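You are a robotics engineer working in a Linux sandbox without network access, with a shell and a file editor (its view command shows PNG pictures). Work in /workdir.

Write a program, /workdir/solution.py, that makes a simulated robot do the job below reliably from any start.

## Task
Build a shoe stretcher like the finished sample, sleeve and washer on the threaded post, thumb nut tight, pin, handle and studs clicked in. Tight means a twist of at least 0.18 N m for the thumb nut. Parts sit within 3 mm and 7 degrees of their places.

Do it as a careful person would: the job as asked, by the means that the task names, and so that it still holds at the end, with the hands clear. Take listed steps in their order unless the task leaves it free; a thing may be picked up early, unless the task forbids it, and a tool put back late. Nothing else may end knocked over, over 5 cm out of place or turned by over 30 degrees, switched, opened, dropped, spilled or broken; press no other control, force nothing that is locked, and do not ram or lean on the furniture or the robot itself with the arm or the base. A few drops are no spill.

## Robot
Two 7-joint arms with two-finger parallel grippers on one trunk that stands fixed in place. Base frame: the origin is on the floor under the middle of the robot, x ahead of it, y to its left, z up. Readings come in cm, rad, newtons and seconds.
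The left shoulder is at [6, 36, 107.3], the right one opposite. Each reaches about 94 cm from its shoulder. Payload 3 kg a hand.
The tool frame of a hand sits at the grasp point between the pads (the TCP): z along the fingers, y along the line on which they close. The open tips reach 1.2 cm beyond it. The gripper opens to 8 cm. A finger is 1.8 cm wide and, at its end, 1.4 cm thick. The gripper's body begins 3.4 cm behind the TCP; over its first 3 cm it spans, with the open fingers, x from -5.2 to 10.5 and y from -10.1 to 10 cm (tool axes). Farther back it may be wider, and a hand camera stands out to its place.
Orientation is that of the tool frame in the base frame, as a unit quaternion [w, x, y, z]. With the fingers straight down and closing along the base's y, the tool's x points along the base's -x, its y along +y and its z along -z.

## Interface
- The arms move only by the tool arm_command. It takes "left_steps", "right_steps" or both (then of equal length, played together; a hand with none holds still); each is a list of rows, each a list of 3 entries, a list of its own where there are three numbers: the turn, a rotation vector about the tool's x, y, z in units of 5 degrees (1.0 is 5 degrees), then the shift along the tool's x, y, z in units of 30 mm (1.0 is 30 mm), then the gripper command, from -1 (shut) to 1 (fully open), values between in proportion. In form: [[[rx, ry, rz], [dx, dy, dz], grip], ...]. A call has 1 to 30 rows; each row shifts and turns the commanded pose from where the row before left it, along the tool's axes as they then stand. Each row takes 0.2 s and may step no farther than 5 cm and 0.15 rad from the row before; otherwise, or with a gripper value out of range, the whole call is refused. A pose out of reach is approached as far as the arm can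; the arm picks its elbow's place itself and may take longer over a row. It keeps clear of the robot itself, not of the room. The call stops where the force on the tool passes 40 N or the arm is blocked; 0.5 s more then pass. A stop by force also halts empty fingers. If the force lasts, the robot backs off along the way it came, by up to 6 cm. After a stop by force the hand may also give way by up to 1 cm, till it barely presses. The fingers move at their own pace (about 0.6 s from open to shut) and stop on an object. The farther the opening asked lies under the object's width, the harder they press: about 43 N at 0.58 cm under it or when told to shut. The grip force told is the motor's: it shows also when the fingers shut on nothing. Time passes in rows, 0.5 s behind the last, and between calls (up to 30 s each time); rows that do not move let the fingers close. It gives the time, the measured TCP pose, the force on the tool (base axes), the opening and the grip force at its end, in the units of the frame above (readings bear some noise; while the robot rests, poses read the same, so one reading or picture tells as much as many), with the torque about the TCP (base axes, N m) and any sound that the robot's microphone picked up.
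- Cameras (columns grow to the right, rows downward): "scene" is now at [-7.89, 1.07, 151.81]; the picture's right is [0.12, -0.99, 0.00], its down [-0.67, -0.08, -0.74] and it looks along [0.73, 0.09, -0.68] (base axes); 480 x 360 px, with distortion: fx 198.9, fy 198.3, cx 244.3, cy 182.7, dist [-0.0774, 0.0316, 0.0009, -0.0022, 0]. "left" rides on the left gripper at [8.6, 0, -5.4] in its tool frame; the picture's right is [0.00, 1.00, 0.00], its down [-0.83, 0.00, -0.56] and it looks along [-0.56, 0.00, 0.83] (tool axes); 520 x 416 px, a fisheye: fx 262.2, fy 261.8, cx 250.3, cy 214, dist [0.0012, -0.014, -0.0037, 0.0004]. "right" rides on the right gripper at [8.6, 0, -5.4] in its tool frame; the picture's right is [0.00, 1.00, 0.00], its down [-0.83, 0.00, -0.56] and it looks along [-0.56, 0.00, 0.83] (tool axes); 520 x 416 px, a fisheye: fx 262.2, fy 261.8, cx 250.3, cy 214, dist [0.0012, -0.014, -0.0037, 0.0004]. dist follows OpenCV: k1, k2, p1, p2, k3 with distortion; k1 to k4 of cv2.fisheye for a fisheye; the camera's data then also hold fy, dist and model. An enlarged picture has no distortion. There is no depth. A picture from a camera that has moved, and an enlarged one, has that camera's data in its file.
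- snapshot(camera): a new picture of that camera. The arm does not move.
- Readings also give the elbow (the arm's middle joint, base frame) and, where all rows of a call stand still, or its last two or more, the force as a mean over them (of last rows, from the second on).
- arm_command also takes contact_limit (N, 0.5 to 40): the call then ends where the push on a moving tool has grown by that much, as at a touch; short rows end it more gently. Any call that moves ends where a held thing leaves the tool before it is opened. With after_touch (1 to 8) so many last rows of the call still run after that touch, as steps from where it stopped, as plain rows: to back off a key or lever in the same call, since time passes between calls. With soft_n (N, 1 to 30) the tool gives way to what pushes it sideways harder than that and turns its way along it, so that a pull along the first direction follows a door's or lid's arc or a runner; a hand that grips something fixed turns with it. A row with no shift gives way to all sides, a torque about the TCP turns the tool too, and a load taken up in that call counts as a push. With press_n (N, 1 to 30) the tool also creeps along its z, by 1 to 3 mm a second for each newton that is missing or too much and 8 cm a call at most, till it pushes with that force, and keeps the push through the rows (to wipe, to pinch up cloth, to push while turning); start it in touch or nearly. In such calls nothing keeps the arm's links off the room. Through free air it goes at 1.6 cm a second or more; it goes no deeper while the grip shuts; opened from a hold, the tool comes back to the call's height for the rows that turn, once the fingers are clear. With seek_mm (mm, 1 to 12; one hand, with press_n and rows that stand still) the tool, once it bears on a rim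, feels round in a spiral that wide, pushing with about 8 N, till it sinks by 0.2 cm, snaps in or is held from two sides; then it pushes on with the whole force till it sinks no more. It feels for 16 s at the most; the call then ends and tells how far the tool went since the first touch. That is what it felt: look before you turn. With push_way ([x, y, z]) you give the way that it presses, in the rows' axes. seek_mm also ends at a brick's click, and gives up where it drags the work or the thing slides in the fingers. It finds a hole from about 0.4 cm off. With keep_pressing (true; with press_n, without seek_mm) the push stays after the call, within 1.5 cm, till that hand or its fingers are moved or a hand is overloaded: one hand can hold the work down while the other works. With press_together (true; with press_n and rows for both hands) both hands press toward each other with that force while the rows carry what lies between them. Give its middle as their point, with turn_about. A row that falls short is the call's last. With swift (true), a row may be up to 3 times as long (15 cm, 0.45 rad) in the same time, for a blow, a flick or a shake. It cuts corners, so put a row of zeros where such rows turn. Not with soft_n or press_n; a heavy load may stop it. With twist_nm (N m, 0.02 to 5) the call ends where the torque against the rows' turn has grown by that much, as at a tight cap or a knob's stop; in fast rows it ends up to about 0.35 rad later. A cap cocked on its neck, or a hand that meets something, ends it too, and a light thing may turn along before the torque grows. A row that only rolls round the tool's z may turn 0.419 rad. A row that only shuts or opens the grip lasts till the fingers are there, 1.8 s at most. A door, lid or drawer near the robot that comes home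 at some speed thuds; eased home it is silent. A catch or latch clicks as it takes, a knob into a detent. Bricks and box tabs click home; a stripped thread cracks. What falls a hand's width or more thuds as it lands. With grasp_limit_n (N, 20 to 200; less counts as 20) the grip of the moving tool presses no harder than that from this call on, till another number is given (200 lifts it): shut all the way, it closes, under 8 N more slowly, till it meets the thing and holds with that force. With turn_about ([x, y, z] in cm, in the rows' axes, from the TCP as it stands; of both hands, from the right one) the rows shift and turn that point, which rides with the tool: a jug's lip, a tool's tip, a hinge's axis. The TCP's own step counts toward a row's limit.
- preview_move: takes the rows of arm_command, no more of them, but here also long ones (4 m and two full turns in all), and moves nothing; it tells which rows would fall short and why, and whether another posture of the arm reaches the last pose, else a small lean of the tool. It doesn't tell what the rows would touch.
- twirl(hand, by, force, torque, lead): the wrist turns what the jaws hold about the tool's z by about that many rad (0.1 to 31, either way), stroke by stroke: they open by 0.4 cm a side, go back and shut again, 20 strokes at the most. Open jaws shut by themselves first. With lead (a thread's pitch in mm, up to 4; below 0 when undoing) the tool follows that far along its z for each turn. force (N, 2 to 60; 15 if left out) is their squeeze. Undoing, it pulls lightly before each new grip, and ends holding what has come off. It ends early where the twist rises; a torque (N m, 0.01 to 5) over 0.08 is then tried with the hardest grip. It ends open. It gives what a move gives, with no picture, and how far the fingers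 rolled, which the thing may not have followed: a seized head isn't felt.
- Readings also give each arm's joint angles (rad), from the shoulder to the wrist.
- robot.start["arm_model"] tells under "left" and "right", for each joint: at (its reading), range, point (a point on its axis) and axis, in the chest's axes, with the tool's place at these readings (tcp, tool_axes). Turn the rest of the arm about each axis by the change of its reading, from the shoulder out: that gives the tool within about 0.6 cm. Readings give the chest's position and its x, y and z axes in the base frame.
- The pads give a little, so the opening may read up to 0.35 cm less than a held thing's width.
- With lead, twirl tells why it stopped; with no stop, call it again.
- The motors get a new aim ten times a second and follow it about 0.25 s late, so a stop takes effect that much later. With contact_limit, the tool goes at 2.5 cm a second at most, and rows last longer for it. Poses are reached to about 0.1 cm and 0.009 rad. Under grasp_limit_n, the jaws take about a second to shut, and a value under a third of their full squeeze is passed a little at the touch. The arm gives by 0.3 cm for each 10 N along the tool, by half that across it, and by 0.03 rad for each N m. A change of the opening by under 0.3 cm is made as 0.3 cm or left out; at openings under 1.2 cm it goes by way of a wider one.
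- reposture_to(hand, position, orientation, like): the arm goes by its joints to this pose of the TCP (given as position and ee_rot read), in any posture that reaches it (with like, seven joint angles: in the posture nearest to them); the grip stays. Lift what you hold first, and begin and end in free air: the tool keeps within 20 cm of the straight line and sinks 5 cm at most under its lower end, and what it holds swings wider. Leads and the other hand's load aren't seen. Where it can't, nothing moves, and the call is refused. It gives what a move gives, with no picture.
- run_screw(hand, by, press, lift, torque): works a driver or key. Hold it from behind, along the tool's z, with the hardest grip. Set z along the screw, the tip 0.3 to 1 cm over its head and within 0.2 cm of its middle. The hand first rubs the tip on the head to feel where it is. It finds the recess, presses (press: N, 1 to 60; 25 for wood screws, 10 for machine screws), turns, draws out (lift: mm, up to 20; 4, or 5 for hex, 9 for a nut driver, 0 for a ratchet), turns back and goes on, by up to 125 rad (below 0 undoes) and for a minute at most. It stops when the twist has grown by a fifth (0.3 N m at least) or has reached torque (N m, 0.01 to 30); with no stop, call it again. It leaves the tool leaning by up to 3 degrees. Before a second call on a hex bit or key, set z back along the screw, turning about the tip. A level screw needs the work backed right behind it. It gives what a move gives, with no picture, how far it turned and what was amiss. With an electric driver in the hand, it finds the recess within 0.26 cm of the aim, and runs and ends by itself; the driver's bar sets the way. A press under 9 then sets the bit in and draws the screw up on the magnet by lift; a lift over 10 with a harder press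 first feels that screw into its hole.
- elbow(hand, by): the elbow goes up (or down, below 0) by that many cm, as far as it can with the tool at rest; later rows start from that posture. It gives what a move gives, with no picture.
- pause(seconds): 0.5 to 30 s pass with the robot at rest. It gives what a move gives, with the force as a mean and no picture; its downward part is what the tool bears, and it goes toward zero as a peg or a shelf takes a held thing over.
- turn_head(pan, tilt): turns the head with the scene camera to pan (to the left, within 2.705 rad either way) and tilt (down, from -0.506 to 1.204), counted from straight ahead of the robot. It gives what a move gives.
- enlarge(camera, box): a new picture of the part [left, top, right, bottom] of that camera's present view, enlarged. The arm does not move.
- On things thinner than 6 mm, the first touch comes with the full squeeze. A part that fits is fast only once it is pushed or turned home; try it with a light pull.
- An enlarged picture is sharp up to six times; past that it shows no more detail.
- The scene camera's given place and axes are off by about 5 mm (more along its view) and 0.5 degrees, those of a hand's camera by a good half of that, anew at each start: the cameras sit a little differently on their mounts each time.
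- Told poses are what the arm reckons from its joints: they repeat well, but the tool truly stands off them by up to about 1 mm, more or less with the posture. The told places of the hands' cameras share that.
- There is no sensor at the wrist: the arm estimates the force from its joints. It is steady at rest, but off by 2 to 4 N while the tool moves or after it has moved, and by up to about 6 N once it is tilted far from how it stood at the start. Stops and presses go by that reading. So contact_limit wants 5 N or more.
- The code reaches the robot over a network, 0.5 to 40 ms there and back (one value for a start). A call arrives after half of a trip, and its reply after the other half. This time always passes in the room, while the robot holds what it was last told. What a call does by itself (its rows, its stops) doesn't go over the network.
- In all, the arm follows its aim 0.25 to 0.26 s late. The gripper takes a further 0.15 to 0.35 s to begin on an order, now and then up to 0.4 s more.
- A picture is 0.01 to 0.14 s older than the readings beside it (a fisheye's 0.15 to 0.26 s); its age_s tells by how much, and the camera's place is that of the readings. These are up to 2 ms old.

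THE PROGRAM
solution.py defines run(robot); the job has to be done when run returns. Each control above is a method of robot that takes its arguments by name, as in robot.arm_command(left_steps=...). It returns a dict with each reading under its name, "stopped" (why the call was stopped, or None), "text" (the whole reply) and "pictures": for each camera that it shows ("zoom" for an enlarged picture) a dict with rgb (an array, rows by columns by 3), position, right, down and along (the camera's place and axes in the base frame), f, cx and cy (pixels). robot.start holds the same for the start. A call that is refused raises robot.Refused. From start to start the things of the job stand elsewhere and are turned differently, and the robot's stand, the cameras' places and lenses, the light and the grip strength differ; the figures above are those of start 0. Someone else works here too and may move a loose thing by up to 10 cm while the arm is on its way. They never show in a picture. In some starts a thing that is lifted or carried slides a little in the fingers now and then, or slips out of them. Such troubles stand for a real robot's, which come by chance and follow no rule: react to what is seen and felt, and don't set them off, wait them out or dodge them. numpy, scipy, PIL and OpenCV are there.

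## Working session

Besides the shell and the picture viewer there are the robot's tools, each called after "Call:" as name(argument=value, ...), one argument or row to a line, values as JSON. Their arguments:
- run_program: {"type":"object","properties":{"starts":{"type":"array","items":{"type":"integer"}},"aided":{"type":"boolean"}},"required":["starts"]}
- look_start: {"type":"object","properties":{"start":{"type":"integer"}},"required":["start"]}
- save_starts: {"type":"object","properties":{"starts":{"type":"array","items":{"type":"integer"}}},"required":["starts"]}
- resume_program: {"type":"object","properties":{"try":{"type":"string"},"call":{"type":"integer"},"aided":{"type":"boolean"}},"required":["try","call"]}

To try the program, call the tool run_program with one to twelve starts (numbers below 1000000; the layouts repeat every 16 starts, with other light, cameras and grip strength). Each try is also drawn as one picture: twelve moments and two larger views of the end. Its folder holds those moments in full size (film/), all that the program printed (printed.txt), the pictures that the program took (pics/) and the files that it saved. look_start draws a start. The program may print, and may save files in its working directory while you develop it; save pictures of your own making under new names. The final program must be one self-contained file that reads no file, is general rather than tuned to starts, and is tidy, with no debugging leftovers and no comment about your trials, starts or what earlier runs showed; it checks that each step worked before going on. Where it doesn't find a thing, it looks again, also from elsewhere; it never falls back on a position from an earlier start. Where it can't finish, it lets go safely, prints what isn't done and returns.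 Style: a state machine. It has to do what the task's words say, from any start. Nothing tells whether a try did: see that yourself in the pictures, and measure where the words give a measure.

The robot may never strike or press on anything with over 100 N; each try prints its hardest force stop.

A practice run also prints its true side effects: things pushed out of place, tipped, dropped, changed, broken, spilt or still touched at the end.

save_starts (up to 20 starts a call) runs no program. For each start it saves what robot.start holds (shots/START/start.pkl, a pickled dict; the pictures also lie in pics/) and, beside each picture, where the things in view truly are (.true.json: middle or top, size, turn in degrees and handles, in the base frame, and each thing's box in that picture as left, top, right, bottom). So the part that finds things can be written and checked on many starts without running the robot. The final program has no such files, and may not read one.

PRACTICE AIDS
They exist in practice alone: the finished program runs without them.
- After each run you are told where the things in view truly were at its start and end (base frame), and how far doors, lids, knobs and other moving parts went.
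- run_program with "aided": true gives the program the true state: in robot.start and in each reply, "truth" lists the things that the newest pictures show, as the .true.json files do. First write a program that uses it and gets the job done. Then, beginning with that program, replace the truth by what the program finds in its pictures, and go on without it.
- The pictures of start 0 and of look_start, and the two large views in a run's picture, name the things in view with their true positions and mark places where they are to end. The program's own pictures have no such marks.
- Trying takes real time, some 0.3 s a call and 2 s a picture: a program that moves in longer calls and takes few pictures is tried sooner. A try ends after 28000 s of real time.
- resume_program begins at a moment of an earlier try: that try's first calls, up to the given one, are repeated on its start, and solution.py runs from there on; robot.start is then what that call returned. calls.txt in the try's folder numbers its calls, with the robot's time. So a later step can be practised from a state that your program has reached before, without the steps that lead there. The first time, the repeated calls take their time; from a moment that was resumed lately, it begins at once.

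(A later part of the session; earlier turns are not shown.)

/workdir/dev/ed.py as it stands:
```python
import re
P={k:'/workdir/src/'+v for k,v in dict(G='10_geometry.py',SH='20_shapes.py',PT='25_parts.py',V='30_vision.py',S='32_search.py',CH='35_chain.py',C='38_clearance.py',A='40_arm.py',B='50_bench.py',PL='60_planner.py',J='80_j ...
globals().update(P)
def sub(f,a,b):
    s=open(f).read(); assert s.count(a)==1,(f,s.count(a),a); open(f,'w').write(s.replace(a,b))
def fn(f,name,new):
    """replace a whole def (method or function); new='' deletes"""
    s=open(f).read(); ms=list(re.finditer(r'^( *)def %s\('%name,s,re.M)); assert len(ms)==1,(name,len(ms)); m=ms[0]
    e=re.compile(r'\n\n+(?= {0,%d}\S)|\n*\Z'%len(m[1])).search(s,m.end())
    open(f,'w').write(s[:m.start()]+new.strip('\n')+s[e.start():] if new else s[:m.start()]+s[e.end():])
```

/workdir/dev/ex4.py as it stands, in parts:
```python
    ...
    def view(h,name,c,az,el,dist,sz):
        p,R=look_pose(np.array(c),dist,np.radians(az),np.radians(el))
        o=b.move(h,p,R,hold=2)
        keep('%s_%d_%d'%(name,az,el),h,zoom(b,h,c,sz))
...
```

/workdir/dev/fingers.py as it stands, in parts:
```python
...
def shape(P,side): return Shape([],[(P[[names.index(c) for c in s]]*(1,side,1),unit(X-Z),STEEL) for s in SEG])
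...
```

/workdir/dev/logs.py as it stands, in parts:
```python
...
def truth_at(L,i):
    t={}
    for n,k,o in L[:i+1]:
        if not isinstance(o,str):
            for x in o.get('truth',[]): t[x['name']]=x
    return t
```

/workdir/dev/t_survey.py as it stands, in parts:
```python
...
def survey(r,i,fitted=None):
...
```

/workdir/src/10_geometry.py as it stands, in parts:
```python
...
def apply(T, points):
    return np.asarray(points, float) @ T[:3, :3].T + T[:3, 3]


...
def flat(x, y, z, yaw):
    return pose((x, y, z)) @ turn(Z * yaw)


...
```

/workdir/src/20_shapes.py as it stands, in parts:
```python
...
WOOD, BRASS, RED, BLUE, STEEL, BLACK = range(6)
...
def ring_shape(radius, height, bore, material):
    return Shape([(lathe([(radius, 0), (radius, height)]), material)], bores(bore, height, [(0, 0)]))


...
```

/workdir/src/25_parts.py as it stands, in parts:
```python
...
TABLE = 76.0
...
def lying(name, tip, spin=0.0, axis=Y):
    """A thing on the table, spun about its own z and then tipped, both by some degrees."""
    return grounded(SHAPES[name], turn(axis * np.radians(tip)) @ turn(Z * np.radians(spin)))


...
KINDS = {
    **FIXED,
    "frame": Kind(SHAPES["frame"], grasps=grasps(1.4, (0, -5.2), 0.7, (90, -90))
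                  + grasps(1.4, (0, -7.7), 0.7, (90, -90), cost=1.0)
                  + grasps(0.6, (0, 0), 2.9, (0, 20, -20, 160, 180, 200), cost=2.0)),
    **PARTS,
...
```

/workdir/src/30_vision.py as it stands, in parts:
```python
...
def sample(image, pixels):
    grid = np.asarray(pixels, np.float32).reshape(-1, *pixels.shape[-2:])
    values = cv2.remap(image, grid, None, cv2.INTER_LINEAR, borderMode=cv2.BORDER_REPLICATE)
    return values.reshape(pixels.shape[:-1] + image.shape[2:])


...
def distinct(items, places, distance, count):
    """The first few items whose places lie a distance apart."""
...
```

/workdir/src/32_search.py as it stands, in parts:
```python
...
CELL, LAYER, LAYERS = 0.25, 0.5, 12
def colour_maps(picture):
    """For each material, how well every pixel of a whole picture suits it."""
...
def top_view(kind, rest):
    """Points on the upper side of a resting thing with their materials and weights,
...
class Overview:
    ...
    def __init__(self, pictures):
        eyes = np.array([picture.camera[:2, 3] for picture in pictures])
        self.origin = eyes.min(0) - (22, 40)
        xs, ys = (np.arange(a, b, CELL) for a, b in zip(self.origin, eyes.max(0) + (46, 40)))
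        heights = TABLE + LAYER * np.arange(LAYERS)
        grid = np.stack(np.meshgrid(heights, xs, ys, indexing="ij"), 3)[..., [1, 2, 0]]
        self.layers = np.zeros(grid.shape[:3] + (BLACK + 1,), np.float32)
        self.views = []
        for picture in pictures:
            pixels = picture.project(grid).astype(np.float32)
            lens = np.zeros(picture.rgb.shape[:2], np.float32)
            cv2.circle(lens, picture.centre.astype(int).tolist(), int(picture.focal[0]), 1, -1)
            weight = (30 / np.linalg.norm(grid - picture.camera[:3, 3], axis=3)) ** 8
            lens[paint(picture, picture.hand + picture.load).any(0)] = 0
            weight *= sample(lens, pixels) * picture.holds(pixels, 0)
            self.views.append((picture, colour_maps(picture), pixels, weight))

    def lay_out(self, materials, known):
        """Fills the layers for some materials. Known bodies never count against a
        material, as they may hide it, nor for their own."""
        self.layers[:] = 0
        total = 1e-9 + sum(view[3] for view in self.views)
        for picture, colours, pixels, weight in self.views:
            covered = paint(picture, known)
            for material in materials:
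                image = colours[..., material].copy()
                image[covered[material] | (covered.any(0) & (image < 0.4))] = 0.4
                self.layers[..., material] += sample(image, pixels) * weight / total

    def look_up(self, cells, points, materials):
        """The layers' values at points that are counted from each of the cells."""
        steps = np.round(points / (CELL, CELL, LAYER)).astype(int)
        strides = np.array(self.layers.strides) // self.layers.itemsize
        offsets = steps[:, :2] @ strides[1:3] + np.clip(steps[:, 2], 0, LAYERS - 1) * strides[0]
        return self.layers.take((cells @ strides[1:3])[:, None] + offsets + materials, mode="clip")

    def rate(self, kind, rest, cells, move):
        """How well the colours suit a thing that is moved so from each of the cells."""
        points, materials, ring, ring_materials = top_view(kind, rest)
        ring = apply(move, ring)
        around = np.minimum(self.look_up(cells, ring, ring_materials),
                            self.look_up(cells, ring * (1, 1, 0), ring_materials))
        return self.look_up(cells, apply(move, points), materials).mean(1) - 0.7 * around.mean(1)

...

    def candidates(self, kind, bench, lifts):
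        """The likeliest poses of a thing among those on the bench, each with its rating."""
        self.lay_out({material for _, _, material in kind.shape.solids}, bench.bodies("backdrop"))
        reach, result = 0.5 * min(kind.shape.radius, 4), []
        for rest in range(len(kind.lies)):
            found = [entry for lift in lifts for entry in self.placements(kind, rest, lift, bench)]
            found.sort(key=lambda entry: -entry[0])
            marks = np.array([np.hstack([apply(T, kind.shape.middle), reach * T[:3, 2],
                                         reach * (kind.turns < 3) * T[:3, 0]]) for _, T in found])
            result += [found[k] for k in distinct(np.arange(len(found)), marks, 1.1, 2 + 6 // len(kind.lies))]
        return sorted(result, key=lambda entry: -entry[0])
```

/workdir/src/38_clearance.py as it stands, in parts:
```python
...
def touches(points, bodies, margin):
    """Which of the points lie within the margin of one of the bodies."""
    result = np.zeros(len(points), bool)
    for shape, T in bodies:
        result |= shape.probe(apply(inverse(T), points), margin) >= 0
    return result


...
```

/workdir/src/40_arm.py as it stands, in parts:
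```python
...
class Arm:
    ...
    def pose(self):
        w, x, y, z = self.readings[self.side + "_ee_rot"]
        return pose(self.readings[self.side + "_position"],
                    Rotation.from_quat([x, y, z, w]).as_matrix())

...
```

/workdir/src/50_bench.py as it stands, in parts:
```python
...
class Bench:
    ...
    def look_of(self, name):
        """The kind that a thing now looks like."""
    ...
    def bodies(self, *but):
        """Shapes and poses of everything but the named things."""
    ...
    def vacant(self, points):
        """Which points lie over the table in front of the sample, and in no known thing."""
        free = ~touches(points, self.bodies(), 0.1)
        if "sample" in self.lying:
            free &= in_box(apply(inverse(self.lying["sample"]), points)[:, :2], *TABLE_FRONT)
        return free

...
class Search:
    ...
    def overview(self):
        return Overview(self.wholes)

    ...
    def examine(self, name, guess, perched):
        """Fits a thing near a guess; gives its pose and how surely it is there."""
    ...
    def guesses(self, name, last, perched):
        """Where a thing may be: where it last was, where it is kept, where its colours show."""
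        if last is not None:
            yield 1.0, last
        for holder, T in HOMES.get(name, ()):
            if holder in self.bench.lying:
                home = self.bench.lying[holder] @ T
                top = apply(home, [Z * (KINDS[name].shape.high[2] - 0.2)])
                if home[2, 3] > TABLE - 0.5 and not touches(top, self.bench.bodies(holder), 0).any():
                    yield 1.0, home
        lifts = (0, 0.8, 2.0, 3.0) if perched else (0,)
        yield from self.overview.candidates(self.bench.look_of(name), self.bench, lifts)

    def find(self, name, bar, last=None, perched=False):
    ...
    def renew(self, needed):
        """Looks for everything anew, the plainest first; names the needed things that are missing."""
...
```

```bash
cd /workdir && cat dev/t_survey.py dev/t_cand.py dev/mocks.sh dev/o_A.py dev/o_B.py dev/o_drop.py; tail -n 5 /tmp/m1; tail -n 5 /tmp/m2
```

```text
"""t_survey.py run:call[:name] ... : redo the survey that ends at that call (zooms from the log, else cut from the whole picture)"""
import sys; A=sys.argv[1:]; sys.argv=['x']; __name__='x'
exec(open('/workdir/dev/t_fit.py').read())
def survey(r,i,fitted=None):
    L=load(r); j=i
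    while L[j][0] in('enlarge','snapshot','pause'): j-=1
    rd=dict(L[0][2])
    for n,k,o in L[1:j+1]:
        if n not in('enlarge','snapshot') and not isinstance(o,str): rd.update(o)
    class R:
        class Refused(Exception): pass
        def __getattr__(s,n):
            def f(**k):
                c=[x for x in L[j+1:i+1] if x[0]==n and x[1]['camera']==k['camera']]
                o=min(c,key=lambda x:np.abs(np.subtract(x[1].get('box',0),k.get('box',0))).sum(),default=None)
                if n=='enlarge' and (o is None or np.abs(np.subtract(o[1]['box'],k['box'])).max()>20):
                    d=[x for x in L[j+1:i+1] if x[0]=='snapshot' and x[1]['camera']==k['camera']][0][2]['pictures'][k['camera']]; d=dict(d,rgb=cv2.imdecode(d['rgb'],1)); w=Picture(d); b=k['box']
                    q=(np.array([[b[0],b[1]],[b[2],b[1]],[b[0],b[3]],[b[2],b[3]]])-w.centre)/w.focal; a=np.linalg.norm(q,axis=1,keepdims=True); q*=np.tan(np.minimum(a,1.1))/a; lo=q.min(0); f=260/np.ptp(q,axis=0).max()
                    g=np.stack(np.meshgrid(np.arange(260),np.arange(260)),2)/f+lo; px=w.project(apply(w.camera,np.dstack([g,np.ones((260,260))])))
                    return {'pictures':{'zoom':dict(d,rgb=cv2.remap(d['rgb'],px.astype(np.float32),None,cv2.INTER_CUBIC),f=f,fy=f,cx=-lo[0]*f,cy=-lo[1]*f,model=None)}}
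                return dict(o[2],pictures={c:dict(p,rgb=cv2.imdecode(p['rgb'],1)) for c,p in o[2]['pictures'].items()})
            return f
    arms=[Arm(R(),s,rd) for s in('left','right')]; b=Bench()
    for l in open('/workdir/runs/%s/notes.txt'%r):
        m=re.match(r'\[(\d+) (\d+)s\] +(.*)',l)
        if not m or int(m[1])>i: continue
        x=m[3]; f=[float(v) for v in re.findall(r'-?\d+\.?\d*',x)]
        if x.startswith('calibrate'): arms[x.split()[1]=='right'].mount=pose(f[1:4],CAMERA_MOUNT[:3,:3])
        if x.startswith('CHECK') and 'True' in x: n=x[6:x.rindex(' left ')]; b.fit(n,pose(PARTS[n].seat))
        mm=re.match(r'found (sample|peg block|frame|rest block) ',x)
        if mm: b.lying[mm[1]]=flat(f[1],f[2],76,np.radians(f[4]))
    return Search(b,arms),L
if A:
  for a in A:
    r,i,*nm=a.split(':'); s,L=survey(r,int(i)); t=time.time()
    note=lambda *a:print(*a) if a[1] in nm else print(a[1],a[2],end=', ')
    print('missing',s.renew(nm),'%.0fs'%(time.time()-t)); print([(t['centre'],t['yaw'],t['tilt']) for t in truth_at(L,int(i)).values() if nm and nm[0].split()[-1] in t['name']])
"""t_cand.py name run:call ...: the colour candidates against the truth"""
import sys; B=sys.argv[1:]; sys.argv=['x']
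exec(open('/workdir/dev/t_survey.py').read())
name=B[0]
for a in B[1:]:
    r,i=a.split(':'); s,L=survey(r,int(i)); s.ORDER=[n for n in s.ORDER if n!=name]; s.renew([])
    ts=[t for t in truth_at(L,int(i)).values() if (name.split()[-1] if 'stud' in name else name) in t['name']]; o=[]
    for rt,T in s.overview.candidates(KINDS[name],s.bench,(0,)):
        P,m=s.examine(name,T,False); d=min(np.linalg.norm(apply(P,KINDS[name].shape.middle)-t['centre']) for t in ts)
        o.append('%.2f/%.2f%s'%(rt,m,'*%.1f,%.0f'%(d,np.degrees(np.arccos(P[2,2]))) if d<2 else ''))
    print(a,ts[0]['tilt'],' '.join(o).replace('0.','.'))
#!/bin/bash
# mocks.sh from to
export OMP_NUM_THREADS=1 OPENBLAS_NUM_THREADS=1
python3 /workdir/dev/mock.py -q $3 $(seq $1 2 $2) > /tmp/m1 2>&1 & python3 /workdir/dev/mock.py -q $3 $(seq $(($1+1)) 2 $2) > /tmp/m2 2>&1; wait; cat /tmp/m1 /tmp/m2 | sort -n | sed "s/'reach right handle'//; s/'reach right right stud'//; s/{, }//; s/site here //g"

_SKIP=('heel','pin','handle','right stud','left stud'); _DROPS={'sleeve':1,'right toe':1,'left toe':1,'bridge':1,'washer':1,'nut':1}

_SKIP=('sleeve','bridge','washer','nut'); _DROPS={'heel':1,'pin':1,'handle':1,'right stud':1,'left stud':1}

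_RNG=[None]; _LEFT=dict(_DROPS)
class _D(dict):
    def __missing__(s,k): return KINDS[k]
PARTS=_D({k:v for k,v in PARTS.items() if k not in _SKIP})
_rows=Arm.rows; _present=Job.present; _ARMED=[0]
def present(s):
    if _RNG[0] is None: _RNG[0]=np.random.default_rng(int(s.arm.robot.start['pictures']['left']['rgb'].sum()))
    _ARMED[0]=_LEFT.get(s.move.name,0)>0; _LEFT[s.move.name]=_LEFT.get(s.move.name,0)-1
    if _ARMED[0]: s.attempts=0
    return _present(s)
Job.present=present
def rows(s,targets,step,spin):
    r=_rows(s,targets,step,spin)
    if _ARMED[0] and s.hold and step==4.5:
        _ARMED[0]=0; r=r[:20]; i=int(_RNG[0].integers(0,max(len(r)-3,1))); r+=[[[0,0,0],[0,0,0],-1.] for _ in range(10)]
        for x in r[i:i+4]: x[2]=min((s.gap+.8)/4-1,1)
        note('DROP at row',i,'of',len(r)-10)
    return r
Arm.rows=rows
ATTEMPTS=9
202 left stud:1 z2.2 ok 55s cpu 2  
skip
204 sleeve:0 ok 7s cpu 0  
206 right toe:0 z-0.0 ok 33s cpu 1  
208 right toe:2 z-0.0 ok 96s cpu 4  Rtoe:R-1>61,-11 Rtoe:R37>61,-15
255 nut:3 z-0.0 ok 61s cpu 2  
257 heel:1 z-0.0 ok 75s cpu 4  heel:R62>68,-31 heel:R63>70,-29
259 heel:3 z-0.0 ok 74s cpu 5  heel:R-1>66,-24 heel:R42>64,-23
261 heel:5 z-0.0 ok 59s cpu 4  heel:L63>54,1
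263 pin:1 z-0.0 ok 62s cpu 2  pin:R27>63,-20
```

```bash
cd /workdir && cat /tmp/m1 /tmp/m2 | grep -v "^skip" | sort -n | grep -v " ok " | cut -c1-220; echo; cat /tmp/m1 /tmp/m2 | grep -c " ok "; cat /tmp/m1 /tmp/m2 | grep -o "cpu [0-9]*" | sort -k2 -n | tail -8 | tr '\n' ' '
```

```text
168 left stud:1 z-0.0 TODO ['left stud'] 4s cpu 6  site here 60.4 !!there is no way to put the left stud on
176 right toe:4 z0.0 TODO ['right toe'] 180s cpu 128  Rtoe:L-1>70,34 site here 88.3 Rtoe:L34>66,-11 site here 138.4 Rtoe:L34>62,-20 site here 87.3 Rtoe:L34>68,-20 Rtoe:L34>62,-18 Rtoe:L34>62,-11
180 left toe:3 z-0.0 TODO ['left toe'] 176s cpu 233  Ltoe:L-1>72,11 site here 78.3 Ltoe:R34>67,20 site here 77.0 Ltoe:R34>72,8
215 left toe:4 z-0.0 TODO ['left toe'] 162s cpu 134  Ltoe:L-1>66,26 site here 79.0 Ltoe:L34>72,27 Ltoe:L34>64,19 Ltoe:L34>70,28 Ltoe:L34>73,24 Ltoe:L34>68,27 Ltoe:L34>68,16
231 right stud:0 z-0.0 TODO ['right stud'] 3s cpu 8  site here 60.6 !!there is no way to put the right stud on
249 left toe:4 z-0.0 TODO ['left toe'] 4s cpu 32  site here 84.9 !!there is no way to put the left toe on

99
cpu 8 cpu 8 cpu 9 cpu 11 cpu 32 cpu 128 cpu 134 cpu 233 
```

```bash
cd /workdir && export OMP_NUM_THREADS=1 OPENBLAS_NUM_THREADS=1; (python3 dev/t_survey.py 030_start52:432:washer 030_start52:459:washer > /tmp/a 2>&1 &  python3 dev/t_survey.py 030_start48:386:washer 030_start48:408:washer > /tmp/b 2>&1; wait; cut -c1-260 /tmp/a /tmp/b)
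```

```text
sample 1.00, peg block 1.00, frame 0.96, heel 0.97, rest block 0.88, right stud 0.88, left stud 1.00, handle 0.89, nut 0.99, pin 1.06, missing ['washer'] 10s
[([62.8, 3.9, 79.4], -37.0, 14)]
sample 0.99, peg block 1.02, frame 0.97, heel 0.99, rest block 0.99, right stud 1.00, left stud 1.00, handle 0.83, nut 0.98, pin 1.08, missing ['washer'] 11s
[([62.8, 3.9, 79.4], -37.0, 14)]
sample 0.97, peg block 1.02, frame 0.96, heel 0.94, rest block 0.90, right stud 1.00, left stud 1.00, handle 0.84, nut 0.96, pin 1.08, missing ['washer'] 11s
[([68.9, -3.9, 77.3], -121.0, 0)]
sample 1.00, peg block 1.05, frame 1.02, heel 0.95, rest block 0.98, right stud 0.85, left stud 1.00, nut 0.98, pin 1.08, handle 0.73, missing ['washer'] 13s
[([68.9, -3.9, 77.3], -121.0, 0)]
```

```bash
cd /workdir && cat > dev/t_wash.py <<'EOF'
"""t_wash.py name run:call ...: rating and merit at the true place, and the perched candidates"""
import sys; B=sys.argv[1:]; sys.argv=['x']
exec(open('/workdir/dev/t_survey.py').read())
name=B[0]
for a in B[1:]:
    r,i=a.split(':'); s,L=survey(r,int(i)); s.ORDER=[n for n in s.ORDER if n!=name]; s.renew([])
    t=[t for t in truth_at(L,int(i)).values() if name in t['name']][0]; o=[]; k=KINDS[name]
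    for rt,T in s.guesses(name,None,True):
        P,m=s.examine(name,T,True); d=np.linalg.norm(apply(P,k.shape.middle)-t['centre']); d0=np.linalg.norm(apply(T,k.shape.middle)-t['centre'])
        o.append('%.2f/%.2f%s'%(rt,m,'*%.1f>%.1f,%.0f'%(d0,d,np.degrees(np.arccos(P[2,2]))) if d<2 else ''))
    T=pose(np.array(t['centre'])-k.shape.middle); ov=s.overview
    cell=np.round((T[:2,3]-ov.origin)/CELL).astype(int)[None]
    pts,mats,ring,rm=top_view(k,0); mv=flat(0,0,T[2,3]-TABLE,0)
    print(a,'true: inner %.2f rate %.2f merit %.2f vacant %s'%(ov.look_up(cell,apply(mv,pts),mats).mean(),ov.rate(k,0,cell,mv)[0],s.examine(name,T,True)[1],s.bench.vacant(apply(T,pts)).mean()),'|',' '.join(o).replace('0.','.'))
EOF
export OMP_NUM_THREADS=1 OPENBLAS_NUM_THREADS=1; (python3 dev/t_wash.py washer 030_start52:{410,432,459,482,508} > /tmp/a 2>&1 &  python3 dev/t_wash.py washer 030_start48:{386,408,436} > /tmp/b 2>&1; wait; cut -c1-330 /tmp/a /tmp/b); grep -n "washer" src/25_parts.py src/20_shapes.py
```

```text
030_start52:410 true: inner 0.40 rate 0.12 merit 0.89 vacant 0.9714285714285714 | 1.00/.37 .85/.40 .83/.30 .80/.09 .79/.32 .77/.36
030_start52:432 true: inner 0.40 rate 0.12 merit 0.81 vacant 1.0 | 1.00/.00 .75/.46 .73/.37 .72/.45 .67/.39 .62/.33
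030_start52:459 true: inner 0.40 rate 0.12 merit 0.92 vacant 0.8857142857142857 | 1.00/.40 .69/.33 .66/.35 .66/.59 .64/.00 .64/.38
030_start52:482 true: inner 0.40 rate 0.12 merit 0.93 vacant 0.9714285714285714 | 1.00/.35 .76/.34 .73/.45 .71/.33 .70/.33 .68/.32
030_start52:508 true: inner 0.40 rate 0.12 merit 0.00 vacant 0.9142857142857143 | 1.00/.19 .85/.40 .84/.34 .79/.41 .76/.65 .75/.09
030_start48:386 true: inner 0.76 rate 0.49 merit 0.95 vacant 1.0 | 1.00/.41 .89/.24 .87/.60 .85/.27 .79/.27 .79/.11
030_start48:408 true: inner 0.82 rate 0.56 merit 0.00 vacant 1.0 | 1.00/.34 .69/.40 .68/.35 .66/.39 .64/.36 .62/.34
030_start48:436 true: inner 0.91 rate 0.64 merit 0.79 vacant 1.0 | 1.00/.35 .77/.34 .72/.32 .72/.32 .72/.35 .67/.79*2.2>.3,0 .36/1.00*2.0>.1,1
src/25_parts.py:212:    "washer": Kind(SHAPES["washer"], 12, True, perches=(pose(Z * 2.2),),
src/25_parts.py:265:    "washer": [("peg block", pose((11.2, 0, 2.9)))],
src/20_shapes.py:148:    "washer": ring_shape(0.9, 0.25, 0.35, STEEL),
```

```bash
cd /workdir && sed -n 1,75p src/30_vision.py && grep -n "def distinct" -A12 src/*.py && grep -n "^def touches" -A14 src/*.py
```

```text
# ---------------------------------------------------------------- pictures

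WAYS = 10
RIGID_PLAY, LOOSE_PLAY = 0.007, 0.035   # how far edges stray in one body, and among parts put together


class Picture:
    """One picture with its lens and the pose of its camera."""

    OPPONENT = np.array([[0.33, 0.40, 0.27], [0.55, 0.25, -0.80], [0.5, -0.5, 0.0]], np.float32)

    def __init__(self, data):
        axes = Rotation.from_matrix(np.array([data["right"], data["down"], data["along"]]).T)
        self.camera = pose(data["position"], axes.as_matrix())
        self.tool, self.hand, self.load = None, [], []
        self.focal = np.array([data["f"], data.get("fy", data["f"])])
        self.centre = np.array([data["cx"], data["cy"]])
        self.fisheye = data["dist"] if data.get("model") == "fisheye" else None
        self.rgb = np.asarray(data["rgb"], np.float32)
        self.size = np.array(self.rgb.shape[1::-1])
        self.tones = cv2.GaussianBlur(self.rgb @ self.OPPONENT.T, (0, 0), 0.8)

    def project(self, points):
        q = (points - self.camera[:3, 3]) @ self.camera[:3, :3]
        if self.fisheye is None:
            return q[..., :2] / np.maximum(q[..., 2:], 0.1) * self.focal + self.centre
        off = np.linalg.norm(q[..., :2], axis=-1, keepdims=True) + 1e-9
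        angle = np.arctan2(off, q[..., 2:])
        bent = angle * np.polyval([*self.fisheye[::-1], 1], np.minimum(angle, 1.3) ** 2)
        return q[..., :2] / off * bent * self.focal + self.centre

    def holds(self, pixels, margin=3):
        return ((pixels > margin) & (pixels < self.size - 1 - margin)).all(-1)

    def scale(self, point):
        """Pixels to the centimetre at a point."""
        return self.focal[0] / np.linalg.norm(point - self.camera[:3, 3])

    def edge_distance(self):
        """For each way that an edge may run, every pixel's distance from such an edge."""
        gx, gy = (cv2.Sobel(self.tones, -1, dx, 1 - dx) / 8 for dx in (1, 0))
        xx, xy, yy = (gx * gx).sum(2), (gx * gy).sum(2), (gy * gy).sum(2)
        slope, angle = np.sqrt(xx + yy), 0.5 * np.arctan2(2 * xy, xx - yy)
        floor = 0.8 + 2.5 * np.percentile(slope[::3, ::3], 35)
        edges = cv2.Canny(np.int16(32 * slope * np.cos(angle)), np.int16(32 * slope * np.sin(angle)),
                          32 * floor, 52 * floor, L2gradient=True) > 0
        maps = []
        for k in range(WAYS):
            chosen = edges.copy()
            chosen[edges] = np.abs(wrap(angle[edges] - k * np.pi / WAYS, np.pi)) < 0.36
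            maps.append(cv2.distanceTransform(np.uint8(~chosen), cv2.DIST_L2, 3))
        return np.minimum(maps, 60).astype(np.float16)

    def edge_gaps(self, pixels, normals):
        ways = np.round(np.arctan2(normals[:, 1], normals[:, 0]) * WAYS / np.pi).astype(int) % WAYS
        index = np.clip(pixels + 0.5, 0, self.size - 1).astype(int)
        return self.edge_distance[ways, index[..., 1], index[..., 0]].astype(np.float32)


def sample(image, pixels):
    grid = np.asarray(pixels, np.float32).reshape(-1, *pixels.shape[-2:])
    values = cv2.remap(image, grid, None, cv2.INTER_LINEAR, borderMode=cv2.BORDER_REPLICATE)
    return values.reshape(pixels.shape[:-1] + image.shape[2:])


def hidden(points, eye, bodies, slack=0.02):
    """Which of the points the bodies, pairs of shape and pose, hide from the eye."""
    result = np.zeros(len(points), bool)
    for shape, T in bodies:
        back = inverse(T)
        local, lens = apply(back, points), apply(back, eye)
        rays = unit(local - lens)
        for corners, planes, _ in shape.solids:
            middle = corners.mean(0)
src/30_vision.py:251:def distinct(items, places, distance, count):
src/30_vision.py-252-    """The first few items whose places lie a distance apart."""
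src/30_vision.py-253-    free, chosen = np.ones(len(items), bool), []
src/30_vision.py-254-    while free.any() and len(chosen) < count:
src/30_vision.py-255-        chosen.append(free.argmax())
src/30_vision.py-256-        free &= np.linalg.norm(places - places[chosen[-1]], axis=1) > distance
src/30_vision.py-257-    return items[chosen]
src/30_vision.py-258-
src/30_vision.py-259-
src/38_clearance.py:29:def touches(points, bodies, margin):
src/38_clearance.py-30-    """Which of the points lie within the margin of one of the bodies."""
src/38_clearance.py-31-    result = np.zeros(len(points), bool)
src/38_clearance.py-32-    for shape, T in bodies:
src/38_clearance.py-33-        result |= shape.probe(apply(inverse(T), points), margin) >= 0
src/38_clearance.py-34-    return result
src/38_clearance.py-35-
src/38_clearance.py-36-
src/38_clearance.py-37-def clashes(clouds, bodies, margin):
src/38_clearance.py-38-    """Which of the clouds of points come within the margin of the table or of a body."""
src/38_clearance.py-39-    low, high = clouds.min(1) - margin, clouds.max(1) + margin
src/38_clearance.py-40-    result = low[:, 2] < TABLE
src/38_clearance.py-41-    for shape, T in bodies:
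src/38_clearance.py-42-        corners = apply(T, shape.corners)
src/38_clearance.py-43-        near = np.flatnonzero(~result & (low < corners.max(0)).all(1) & (high > corners.min(0)).all(1))
```

```bash
cd /workdir && cat > dev/t_ring.py <<'EOF'
import sys; B=sys.argv[1:]; sys.argv=['x']
exec(open('/workdir/dev/t_survey.py').read())
def rings(self,bench,radii,eps,w):
    x,y=np.mgrid[-5:6,-5:6]*CELL
    band=sum(np.exp(-((np.hypot(x,y)-r)/0.12)**2)*k for r,k in zip(radii,w))
    kernel=band*np.exp(2j*np.arctan2(y,x))/band.sum()
    total=1e-9+sum(v[3] for v in self.views); rating=0
    for picture,_,pixels,weight in self.views:
        img=np.stack([sample(np.log(picture.rgb[...,c]+20),pixels) for c in range(3)],3)
        gx,gy=np.gradient(img,axis=(1,2)); g=(gx+1j*gy)**2
        f=g.sum(3)/(np.abs(g).sum(3)+eps)
        rating=rating+weight/total*np.array([cv2.filter2D(l.real,-1,kernel.real)+cv2.filter2D(l.imag,-1,kernel.imag) for l in f])
    cells=np.argwhere(rating>0.3); r=rating[rating>0.3]
    places=np.column_stack([self.origin+cells[:,1:]*CELL,TABLE+LAYER*cells[:,0]])
    ok=bench.vacant(places+Z*0.3)&((cells[:,0]==0)|touches(places-Z*0.5,bench.bodies(),0.3))
    places,r=places[ok],r[ok]
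    return [(r[k],places[k]) for k in distinct(np.argsort(-r),places,1.1,8)]
for a in B:
    r,i=a.split(':'); s,L=survey(r,int(i)); s.ORDER=[n for n in s.ORDER if n!='washer']; s.renew([])
    t=[t for t in truth_at(L,int(i)).values() if 'washer' in t['name']][0]
    for eps,w in((0.003,(1,1)),(0.003,(1,2.5)),(0.02,(1,1))):
        t0=time.time(); o=rings(s.overview,s.bench,(0.9,0.35),eps,w)
        print(a,eps,w,' '.join('%.2f%s'%(rt,'*%.1f'%d if (d:=np.linalg.norm(p-t['centre']))<2 else '') for rt,p in o).replace('0.','.'),'%.1fs'%(time.time()-t0))
EOF
export OMP_NUM_THREADS=1 OPENBLAS_NUM_THREADS=1; (python3 dev/t_ring.py 030_start52:{410,432,459,482} > /tmp/a 2>&1 &  python3 dev/t_ring.py 030_start52:508 030_start48:{386,408,436} > /tmp/b 2>&1; wait; cut -c1-330 /tmp/a /tmp/b)
```

```text
030_start52:410 0.003 (1, 1) .81 .81 .80 .75*.2 .72*.5 .72 .68*1.6 .68*.5 0.6s
030_start52:410 0.003 (1, 2.5) .82 .82 .74*.2 .72 .70*.2 .65 .64 .61 0.5s
030_start52:410 0.02 (1, 1) .74 .73 .73 .66*.5 .64*.2 .50 .49 .49 0.5s
030_start52:432 0.003 (1, 1) .63*.1 .56 .49 .49*.2 .46 .45 .44 .41 0.6s
030_start52:432 0.003 (1, 2.5) .69*.1 .61 .54 .54*.5 .52 .52 .48*.6 .47 0.5s
030_start52:432 0.02 (1, 1) .53*.1 .42 .40*.6 .39 .38 .37 .35 .35 0.5s
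030_start52:459 0.003 (1, 1) .86*1.6 .85*.4 .68*.2 .66 .64 .63 .60 .59 0.5s
030_start52:459 0.003 (1, 2.5) .87*1.6 .85*.2 .83 .62*.2 .60*.5 .57 .56 .55 0.4s
030_start52:459 0.02 (1, 1) .80*.4 .69 .62*.2 .51 .50 .49 .41*1.2 .41*1.1 0.4s
030_start52:482 0.003 (1, 1) .68*.1 .64*.4 .63 .59 .59 .57 .56 .55 0.6s
030_start52:482 0.003 (1, 2.5) .71*.1 .69*.5 .64*.4 .62 .60*.2 .56 .53 .53 0.4s
030_start52:482 0.02 (1, 1) .58*.1 .52*.2 .48 .48 .45 .40 .40 .40 0.4s
030_start52:508 0.003 (1, 1) .79*.5 .79*.2 .78 .76 .73 .72 .66*.5 .66 0.6s
030_start52:508 0.003 (1, 2.5) .82 .81 .79 .71*1.6 .63 .61 .60*.5 .60 0.5s
030_start52:508 0.02 (1, 1) .72*.5 .70 .64 .59 .59 .50 .49 .49 0.4s
030_start48:386 0.003 (1, 1) .68 .68 .66 .66 .59 .57 .57 .57 0.5s
030_start48:386 0.003 (1, 2.5) .65 .64 .60 .60 .57 .56 .55 .55 0.5s
030_start48:386 0.02 (1, 1) .58 .57 .57 .57 .50 .48*.3 .48 .47 0.5s
030_start48:408 0.003 (1, 1) .62*.2 .60*.3 .54 .53 .47 .44 .44 .44 0.6s
030_start48:408 0.003 (1, 2.5) .65 .57*.2 .54 .53*.3 .52 .49 .49 .48 0.4s
030_start48:408 0.02 (1, 1) .49 .44 .43 .43 .40 .39 .39 .39 0.4s
030_start48:436 0.003 (1, 1) .83*.3 .80*.2 .70*.3 .52 .50 .48*.4 .48 .48 0.6s
030_start48:436 0.003 (1, 2.5) .79*.3 .72*.2 .66 .65 .54 .53 .52 .51 0.4s
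030_start48:436 0.02 (1, 1) .67*.3 .57 .57 .55 .52*.2 .43 .42 .42 0.4s
```

```bash
cd /workdir && cat > /tmp/e.py <<'EOF'
exec(open('/workdir/dev/ed.py').read())
sub(S,'''    def candidates(self, kind, bench, lifts):''','''    def rings(self, radii, bench):
        """Ratings and poses for a flat ring, which shows by its round edges whatever it mirrors."""
        x, y = np.mgrid[-5:6, -5:6] * CELL
        band = sum(np.exp(-((np.hypot(x, y) - radius) / 0.12) ** 2) for radius in radii)
        kernel = band * np.exp(2j * np.arctan2(y, x)) / band.sum()
        rating = np.zeros(self.layers.shape[:3])
        for picture, _, pixels, weight in self.views:
            gx, gy = np.gradient(sample(np.log(picture.rgb + 20), pixels), axis=(1, 2))
            slopes = (gx + 1j * gy) ** 2
            for k, ways in enumerate(slopes.sum(3) / (np.abs(slopes).sum(3) + 0.005)):
                rating[k] += weight[k] * (cv2.filter2D(ways.real, -1, kernel.real)
                                          + cv2.filter2D(ways.imag, -1, kernel.imag))
        cells, rating = np.argwhere(rating > 0.4), rating[rating > 0.4]
        places = np.column_stack([self.origin + CELL * cells[:, 1:], TABLE + LAYER * cells[:, 0]])
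        rating *= bench.vacant(places + Z * 0.3) & (
            (cells[:, 0] == 0) | touches(places - Z * LAYER, bench.bodies("sample"), 0.3))
        order = np.argsort(-rating)
        return [(rating[k], pose(places[k])) for k in distinct(order, places[order], 1.1, 6)]

    def candidates(self, kind, bench, lifts):''')
sub(S,'''            self.views.append((picture, colour_maps(picture), pixels, weight))
''','''            self.views.append((picture, colour_maps(picture), pixels, weight))
        total = 1e-9 + sum(weight for *_, weight in self.views)
        for *_, weight in self.views:
            weight /= total
''')
sub(S,'''        total = 1e-9 + sum(view[3] for view in self.views)
''','')
sub(S,'* weight / total','* weight')
sub(B,'''        lifts = (0, 0.8, 2.0, 3.0) if perched else (0,)
        yield from self.overview.candidates(self.bench.look_of(name), self.bench, lifts)
''','''        if name == "washer" and perched:
            yield from self.overview.rings(WASHER_RADII, self.bench)
        else:
            lifts = (0, 0.8, 2.0, 3.0) if perched else (0,)
            yield from self.overview.candidates(self.bench.look_of(name), self.bench, lifts)
''')
EOF
python3 /tmp/e.py; sed -n 100,163p src/20_shapes.py; grep -n "def ring_shape" -A6 src/20_shapes.py
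```

```text
    """The rims at both ends of upright holes."""
    return [(circle(radius, z, x, y), normal) for x, y in places for z, normal in ((height, Z), (0, -Z))]


def ring_shape(radius, height, bore, material):
    return Shape([(lathe([(radius, 0), (radius, height)]), material)], bores(bore, height, [(0, 0)]))


def toe_shape(side):
    sections = []
    for y, outer in zip((-1.8, -0.3, 0.6, 1.5, 2.4, 3.4, 4.4, 5.4, 6.0, 7.3, 8.6, 9.98),
                        (2.99, 3.0, 3.23, 3.42, 3.53, 3.47, 3.27, 3.01, 2.77, 2.1, 1.37, 0.62)):
        inner = np.interp(y, (-1.8, 9.98), (0.93, 0.12))
        top = np.interp(y, (6.0, 9.98), (2.8, 0.84))
        sections.append([(side * (inner + (outer - inner) * out), y, top * up) for out, up in (
            (0, 0), (0, 1), (1.008, 0), (1.0, 0.42), (0.951, 0.7), (0.77, 1))])
    sections = np.array(sections)
    return Shape([(piece.reshape(-1, 3), WOOD) for piece in (sections[:2], sections[1:])],
                 bores(0.351, 2.8, [(side * DOWEL_X, 0), (side * STUD_X, STUD_Y)]))


def heel_shape():
    corners = [(side * half * narrowing, y, z) for side in (-1, 1)
               for y, half in ((-2.5, 1.23), (-2, 1.71), (-1.3, 2.08), (-0.4, 2.295), (2.5, 2.3))
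               for z, narrowing in ((0, 1), (2.0, 1), (3.03, 0.963), (4.0, 0.752))]
    mouths = [(np.array([(-0.776, y, 1.2), (0.776, y, 1.2), (0.776, y, 1.89), (-0.776, y, 1.89)]),
               Y * np.sign(y)) for y in (-2.5, 2.5)]
    return Shape([(np.array(corners), WOOD)], [(circle(0.358, 4.0), Z)] + mouths)


def shank(top, length):
    return lathe([(0.29, top), (0.29, top - length + 0.19), (0.175, top - length)], sides=16)


def handle_shape():
    bar = lathe([(0.6, -3.2), (0.802, -2.89), (0.802, 2.89), (0.6, 3.2)])[:, [2, 0, 1]]
    return Shape([(bar, WOOD), (lathe([(0.396, -2.39), (0.396, 0)], sides=16), STEEL),
                  (lathe([(0.646, -3.0), (0.646, -2.6), (0.396, -2.39)], sides=16), STEEL),
                  (shank(-3.0, 1.2), STEEL)])


SHAPES = {
    "frame": frame_shape(),
    "sleeve": ring_shape(0.704, 2.7, 0.344, BRASS),
    "left toe": toe_shape(-1),
    "right toe": toe_shape(1),
    "bridge": Shape([(box((-2.69, 2.69), (-0.89, 0.89), (0, 0.35)), BLUE)],
                    bores(0.382, 0.35, [(-DOWEL_X, 0), (0, 0), (DOWEL_X, 0)])),
    "washer": ring_shape(0.9, 0.25, 0.35, STEEL),
    "nut": Shape([(lathe([(1.4, 0.5), (1.4, 1.4)], sides=12), BRASS),
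                  (lathe([(0.7, 0), (0.7, 0.5)]), BRASS)], bores(0.328, 1.4, [(0, 0)])),
    "heel": heel_shape(),
    "pin": Shape([(lathe([(0.845, 0), (0.845, 1.03), (0.805, 1.14), (0.7, 1.2)]), BLACK),
                  (shank(0, 2.8), STEEL)]),
    "handle": handle_shape(),
    "stud": Shape([(lathe([(0.897, 0), (0.897, 0.7), (0.66, 1.055), (0.36, 1.185)]), RED),
                   (shank(0, 0.9), RED)]),
    "peg block": Shape([(box((-13.45, 13.45), (-1.79, 1.79), (0, 2.2)), WOOD),
                        (box((10.55, 11.75), (-1.79, 1.79), (2.2, 2.9)), WOOD)],
                       [(circle(0.37, 2.2, x), Z) for x in (4.5, -2.0, -6.8, -11.5)]),
    "rest block": Shape([(box((-1.49, 1.49), (-1.99, 1.99), (0, 1.2)), WOOD)]),
}


104:def ring_shape(radius, height, bore, material):
105-    return Shape([(lathe([(radius, 0), (radius, height)]), material)], bores(bore, height, [(0, 0)]))
106-
107-
108-def toe_shape(side):
109-    sections = []
110-    for y, outer in zip((-1.8, -0.3, 0.6, 1.5, 2.4, 3.4, 4.4, 5.4, 6.0, 7.3, 8.6, 9.98),
```

```bash
cd /workdir && cat > /tmp/e.py <<'EOF'
exec(open('/workdir/dev/ed.py').read())
sub(SH,'ring_shape(0.9, 0.25, 0.35, STEEL)','ring_shape(WASHER_RIM, 0.25, WASHER_BORE, STEEL)')
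sub(B,'WASHER_RADII','(WASHER_RIM, WASHER_BORE)')
EOF
python3 /tmp/e.py; grep -n "DOWEL_X *[,=].*=" src/*.py; sed -i 's/^\(DOWEL_X, .*\)$/\1\nWASHER_RIM, WASHER_BORE = 0.9, 0.35/' src/20_shapes.py; python3 build.py dev
export OMP_NUM_THREADS=1 OPENBLAS_NUM_THREADS=1; (python3 dev/t_wash.py washer 030_start52:{410,432,459,482} > /tmp/a 2>&1 &  python3 dev/t_wash.py washer 030_start52:508 030_start48:{386,408,436} > /tmp/b 2>&1; wait; cut -c1-330 /tmp/a /tmp/b | sed 's/true:.*|//')
```

```text
src/20_shapes.py:79:DOWEL_X, STUD_X, STUD_Y = 1.9, 1.7, 4.2
2488 lines
030_start52:410  1.00/.37 .80/.00*2.5>2.0,14 .74/.85*.3>.2,9 .70/.00 .66/.94 .65/1.00 .50/.43
030_start52:432  1.00/.00 .61/.86*.2>.4,21 .49/.00 .46/.71 .44/.22 .43/.35 .42/.45
030_start52:459  1.00/.40 .85/.00*1.5>1.3,11 .84/.98*.3>.2,6 .75/.00 .64/.59 .62/.64 .49/.47
030_start52:482  1.00/.35 .66/.93*.2>.4,11 .61/.70 .57/.74 .52/.57 .46/.00 .43/.26
030_start52:508  1.00/.19 .78/.00*.4>.6,13 .78/.00*2.5>1.8,28 .69/.00 .65/.00 .65/1.00 .50/.40
030_start48:386  1.00/.41 .67/.00 .65/.59 .62/1.00 .60/.95*.4>.1,1 .58/.00 .53/.48
030_start48:408  1.00/.34 .57/1.00*.3>.1,1 .53/.48 .48/.67 .47/.40 .46/.00 .46/.51
030_start48:436  1.00/.35 .80/.79*.4>.1,1 .61/.63 .59/.00 .58/.50 .57/.62 .45/.35
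```

```bash
cd /workdir && sed -i "s/if d<2 else ''))/if d<2 else '@%s'%min(((round(float(np.linalg.norm(s.bench.place_of(n)[:3,3]-P[:3,3])),1),n) for n in [*s.bench.lying,*s.bench.fitted])).__repr__()+str(P[:3,3].round(1)) if m>.7 else ''))/" dev/t_wash.py; export OMP_NUM_THREADS=1 OPENBLAS_NUM_THREADS=1; (python3 dev/t_wash.py washer 030_start52:{410,432,482} > /tmp/a 2>&1 &  python3 dev/t_wash.py washer 030_start52:508 030_start48:386 > /tmp/b 2>&1; wait; cut -c1-430 /tmp/a /tmp/b | sed 's/true:.*|//')
```

```text
030_start52:410  1.00/.37 .80/.00*2.5>2.0,14 .74/.85*.3>.2,9 .70/.00 .66/.94@(.9, 'right stud')[56.9  2.2 79.1] .65/1.00@(.4, 'pin')[57.9 -2.9 78.6] .50/.43
030_start52:432  1.00/.00 .61/.86*.2>.4,21 .49/.00 .46/.71@(1.3, 'left stud')[56.2  7.3 79.4] .44/.22 .43/.35 .42/.45
030_start52:482  1.00/.35 .66/.93*.2>.4,11 .61/.70 .57/.74@(1.1, 'right stud')[57.1  2.5 79.3] .52/.57 .46/.00 .43/.26
030_start52:508  1.00/.19 .78/.00*.4>.6,13 .78/.00*2.5>1.8,28 .69/.00 .65/.00 .65/1.00@(.7, 'pin')[58.  -2.9 78.2] .50/.40
030_start48:386  1.00/.41 .67/.00 .65/.59 .62/1.00@(.6, 'pin')[61.9  9.6 78.4] .60/.95*.4>.1,1 .58/.00 .53/.48
```

```bash
cd /workdir && cat > /tmp/e.py <<'EOF'
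exec(open('/workdir/dev/ed.py').read())
sub(S,'''        rating *= bench.vacant(places + Z * 0.3) & (
            (cells[:, 0] == 0) | touches(places - Z * LAYER, bench.bodies("sample"), 0.3))
''','''        heads = [(KINDS[name].shape, T) for name, T in bench.lying.items() if KINDS[name].turns > 2]
        rating *= bench.vacant(places + Z * 0.3) & ~touches(places, heads, 0.9)
        rating *= (cells[:, 0] == 0) | touches(places - Z * LAYER, bench.bodies("sample"), 0.3)
''')
EOF
python3 /tmp/e.py;  python3 build.py dev; export OMP_NUM_THREADS=1 OPENBLAS_NUM_THREADS=1; (python3 dev/t_wash.py washer 030_start52:{410,432,482} > /tmp/a 2>&1 &  python3 dev/t_wash.py washer 030_start52:508 030_start48:{386,408} > /tmp/b 2>&1; wait; cut -c1-430 /tmp/a /tmp/b | sed 's/true:.*|//'); sed -n 185,262p src/25_parts.py
```

```text
2489 lines
030_start52:410  1.00/.37 .80/.00*2.5>2.0,14 .74/.85*.3>.2,9 .50/.43 .47/.00 .46/.26 .45/.00
030_start52:432  1.00/.00 .61/.86*.2>.4,21 .43/.35 .42/.45 .42/.59 .41/.33 .40/.45
030_start52:482  1.00/.35 .66/.93*.2>.4,11 .43/.26 .43/.42 .00/.32 .00/.40 .00/.52
030_start52:508  1.00/.19 .78/.00*.4>.6,13 .78/.00*2.5>1.8,28 .50/.40 .46/.51 .46/.00 .45/.00
030_start48:386  1.00/.41 .60/.95*.4>.1,1 .58/.00 .53/.48 .46/.40 .44/.42 .44/.00
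030_start48:408  1.00/.34 .57/1.00*.3>.1,1 .46/.00 .46/.51 .43/.00 .43/.58 .42/.80@(3.1, 'handle')[ 76.6 -19.3  75.8]
               for height, dip, lean in ((1.5, 14, 13), (2.3, 33, 26))]
    holds = grasps(1.6, (0, 0), -0.7, (0,)) + grasps(6.4, (0, 0), 0.2, (90, -90), (0, -22, 30), level)
    for x in (-1.9, 1.9):
        holds += grasps(1.6, (x, 0), 0.2, (0, 180), (0, -22, 30), level)
        holds += grasps(1.6, (1.55 * x, 0), 0.3, (0, 180), (0, -22, 30), level, cost=1.5)
        holds += grasps(1.6, (x, 0), 1.9, (0, 180), (0, -25, 25), propped)
    return Kind(SHAPES["handle"], 2, rests=(level,), perches=(propped, *leaning), grasps=holds,
                drops=((propped, level),), twins=tuple(turn(X * k * np.pi / 9) for k in range(1, 18)),
                seat=(0, HANDLE_Y, RAIL_TOP + 3.0), entry=1.2, loose=0.3, fastening="click")


def stud_kind(side):
    return peg_kind("stud", 1.8, 0.13, 1.1, (90, 51, 124, 180), by_the_ends("stud"), spare=False,
                    seat=(side * STUD_X, STUD_Y, 3.1), entry=0.9, loose=0.5, fastening="click")


# The parts in the order in which they go on the frame.
PARTS = {
    "sleeve": peg_kind("sleeve", 1.4, 1.5, 2.2, (0, 90), by_the_ends("sleeve"),
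                       seat=(0, 0, PLATE_TOP), entry=POST_TOP - PLATE_TOP, loose=2.2),
    "right toe": toe_kind("right toe", 1),
    "left toe": toe_kind("left toe", -1),
    "bridge": Kind(SHAPES["bridge"], 2, perches=(pose(Z * 1.2),),
                   grasps=grasps(5.4, (0, 0), -0.2, (90,), TILTS[:-1])
                   + grasps(1.8, (0, 0), 0.06, (0,), (0,), cost=1.5)
                   + grasps(5.4, (0, 0), 0.06, (90,), TILTS[:-1], cost=2.0),
                   seat=(0, 0, 3.1), entry=POST_TOP - 3.1, loose=0.4),
    "washer": Kind(SHAPES["washer"], 12, True, perches=(pose(Z * 2.2),),
                   grasps=grasps(1.8, (0, 0), -0.25, (0,), TILTS[:-1])
                   + grasps(1.8, (0, 0), 0.05, (0,), (0,), cost=2.0)
                   + grasps(1.8, (0, 0), 0.05, (0,), TILTS[1:-1], cost=4.0),
                   seat=(0, 0, 3.45), entry=POST_TOP - 3.45, loose=0.85),
    "nut": nut_kind(),
    "heel": heel_kind(),
    "pin": peg_kind("pin", 1.7, 0.15, 0.7, (78, 91), grasps(0.58, (-1.6, 0), 0.1, (0, 180), (0,), lying("pin", 84)),
                    spare=False, seat=(0, PIN_Y, 4.0), entry=2.8, loose=1.2, fastening="click"),
    "handle": handle_kind(),
    "right stud": stud_kind(1),
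    "left stud": stud_kind(-1),
}


def assembly(before=None):
    """The frame with the parts that come before the named one, or with all."""
    names = itertools.takewhile(lambda name: name != before, PARTS)
    return [(SHAPES["frame"], SAME)] + [(PARTS[name].shape, pose(PARTS[name].seat)) for name in names]


def joined(bodies):
    """Several bodies as one thing."""
    return Kind(Shape([(apply(T, corners), material) for shape, T in bodies
                       for corners, _, material in shape.solids]))


@functools.lru_cache(maxsize=None)
def stage(before=None):
    return joined(assembly(before))


FIXED = {
    "sample": stage(),
    "peg block": Kind(SHAPES["peg block"]),
    "rest block": Kind(SHAPES["rest block"], 2),
}
KINDS = {
    **FIXED,
    "frame": Kind(SHAPES["frame"], grasps=grasps(1.4, (0, -5.2), 0.7, (90, -90))
                  + grasps(1.4, (0, -7.7), 0.7, (90, -90), cost=1.0)
                  + grasps(0.6, (0, 0), 2.9, (0, 20, -20, 160, 180, 200), cost=2.0)),
    **PARTS,
}

# How one hand may hold the rail while the other turns the nut, and the room that that one sweeps.
RAIL_HOLDS = grasps(1.4, (0, -17.0), 0.7, (90,), (-10, -20, -30)) + grasps(1.4, (0, -17.0), 0.7, (-90,), (45,))
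HAND_ROOM = Shape([(lathe([(11.5, 0), (11.5, 3)]), BLACK)])
TURNING_ROOM = Shape([(lathe([(4.8, 4.0), (10.5, 8.8), (10.5, 35)]), BLACK)])

# Where things are kept while they wait: on what, and at which pose in its axes.
```

```bash
cd /workdir && cat > /tmp/e.py <<'EOF'
exec(open('/workdir/dev/ed.py').read())
sub(S,'''        order = np.argsort(-rating)
        return [(rating[k], pose(places[k]))''','''        order = np.argsort(-rating)[:np.count_nonzero(rating)]
        return [(rating[k], pose(places[k]))''')
EOF
python3 /tmp/e.py;  python3 build.py dev; export OMP_NUM_THREADS=1 OPENBLAS_NUM_THREADS=1; (python3 dev/t_survey.py 030_start52:432:washer 030_start48:386:washer > /tmp/a 2>&1 & timeout 500 python3 dev/replay.py 025_start25 2>&1 | tail -n 4 > /tmp/b; wait; cut -c1-300 /tmp/a /tmp/b); cp -r src dev/backup/src_1150
```

```text
2489 lines
sample 1.00, peg block 1.00, frame 0.96, heel 0.97, rest block 0.88, right stud 0.88, left stud 1.00, handle 0.89, nut 0.99, pin 1.06,   found washer 0.80 [62.777  4.094 79.576] -12 up [ 0.182 -0.315  0.932] True
missing [] 11s
[([62.8, 3.9, 79.4], -37.0, 14)]
sample 0.97, peg block 1.02, frame 0.96, heel 0.94, rest block 0.90, right stud 1.00, left stud 1.00, handle 0.84, nut 0.96, pin 1.08,   found washer 0.86 [68.845 -3.856 77.146] 0 up [ 0.007 -0.006  1.   ] True
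missing [] 10s
[([68.9, -3.9, 77.3], -121.0, 0)]
025_start25 sample .92, sample .99, peg block .98, frame .92, right toe .00, left toe .99, heel .96, bridge .97, rest block .00, right stud .00, left stud .00, handle .82, nut .99, sleeve .97, pin .08, washer .93, ('plan', 'frame', 'right')
```

```bash
cd /workdir && timeout 560 sh dev/mocks.sh 0 15 | cut -c1-160
```

```text
0  ok 349s cpu 17  27.4 heel:R10>66,-10 handl:R16>70,-16
1  ok 309s cpu 14  19.1 handl:R13>63,-32
2  ok 302s cpu 22  68.6 heel:R0>58,-25
3  ok 341s cpu 23  376.9 frame:R1>72,3 handl:R15>62,17
4  ok 347s cpu 23  324.3 frame:R0>64,2 handl:L9>62,18
5  ok 308s cpu 13  27.3 handl:L13>47,-16
6  ok 409s cpu 23  1224.4 Ltoe:L4>65,-16 frame:L67>72,24 handl:R7>78,-7
7  ok 334s cpu 15  19.6 handl:R13>64,-25
8  ok 343s cpu 13  19.6 handl:R34>80,-26
9  ok 363s cpu 15  29.4 handl:R43>69,-24
10  ok 324s cpu 16  10.6 heel:R7>55,-31
11  ok 340s cpu 23  321.1 nut:R0>62,-14 frame:L7>57,14 handl:R31>56,-15
12  ok 313s cpu 12  20.9 handl:R19>58,-33
13  ok 319s cpu 12  28.0 handl:R22>74,-20
14  ok 311s cpu 12  26.0 handl:R16>64,-16
15  ok 320s cpu 23  319.9 frame:L42>60,7 handl:R7>58,-25
```

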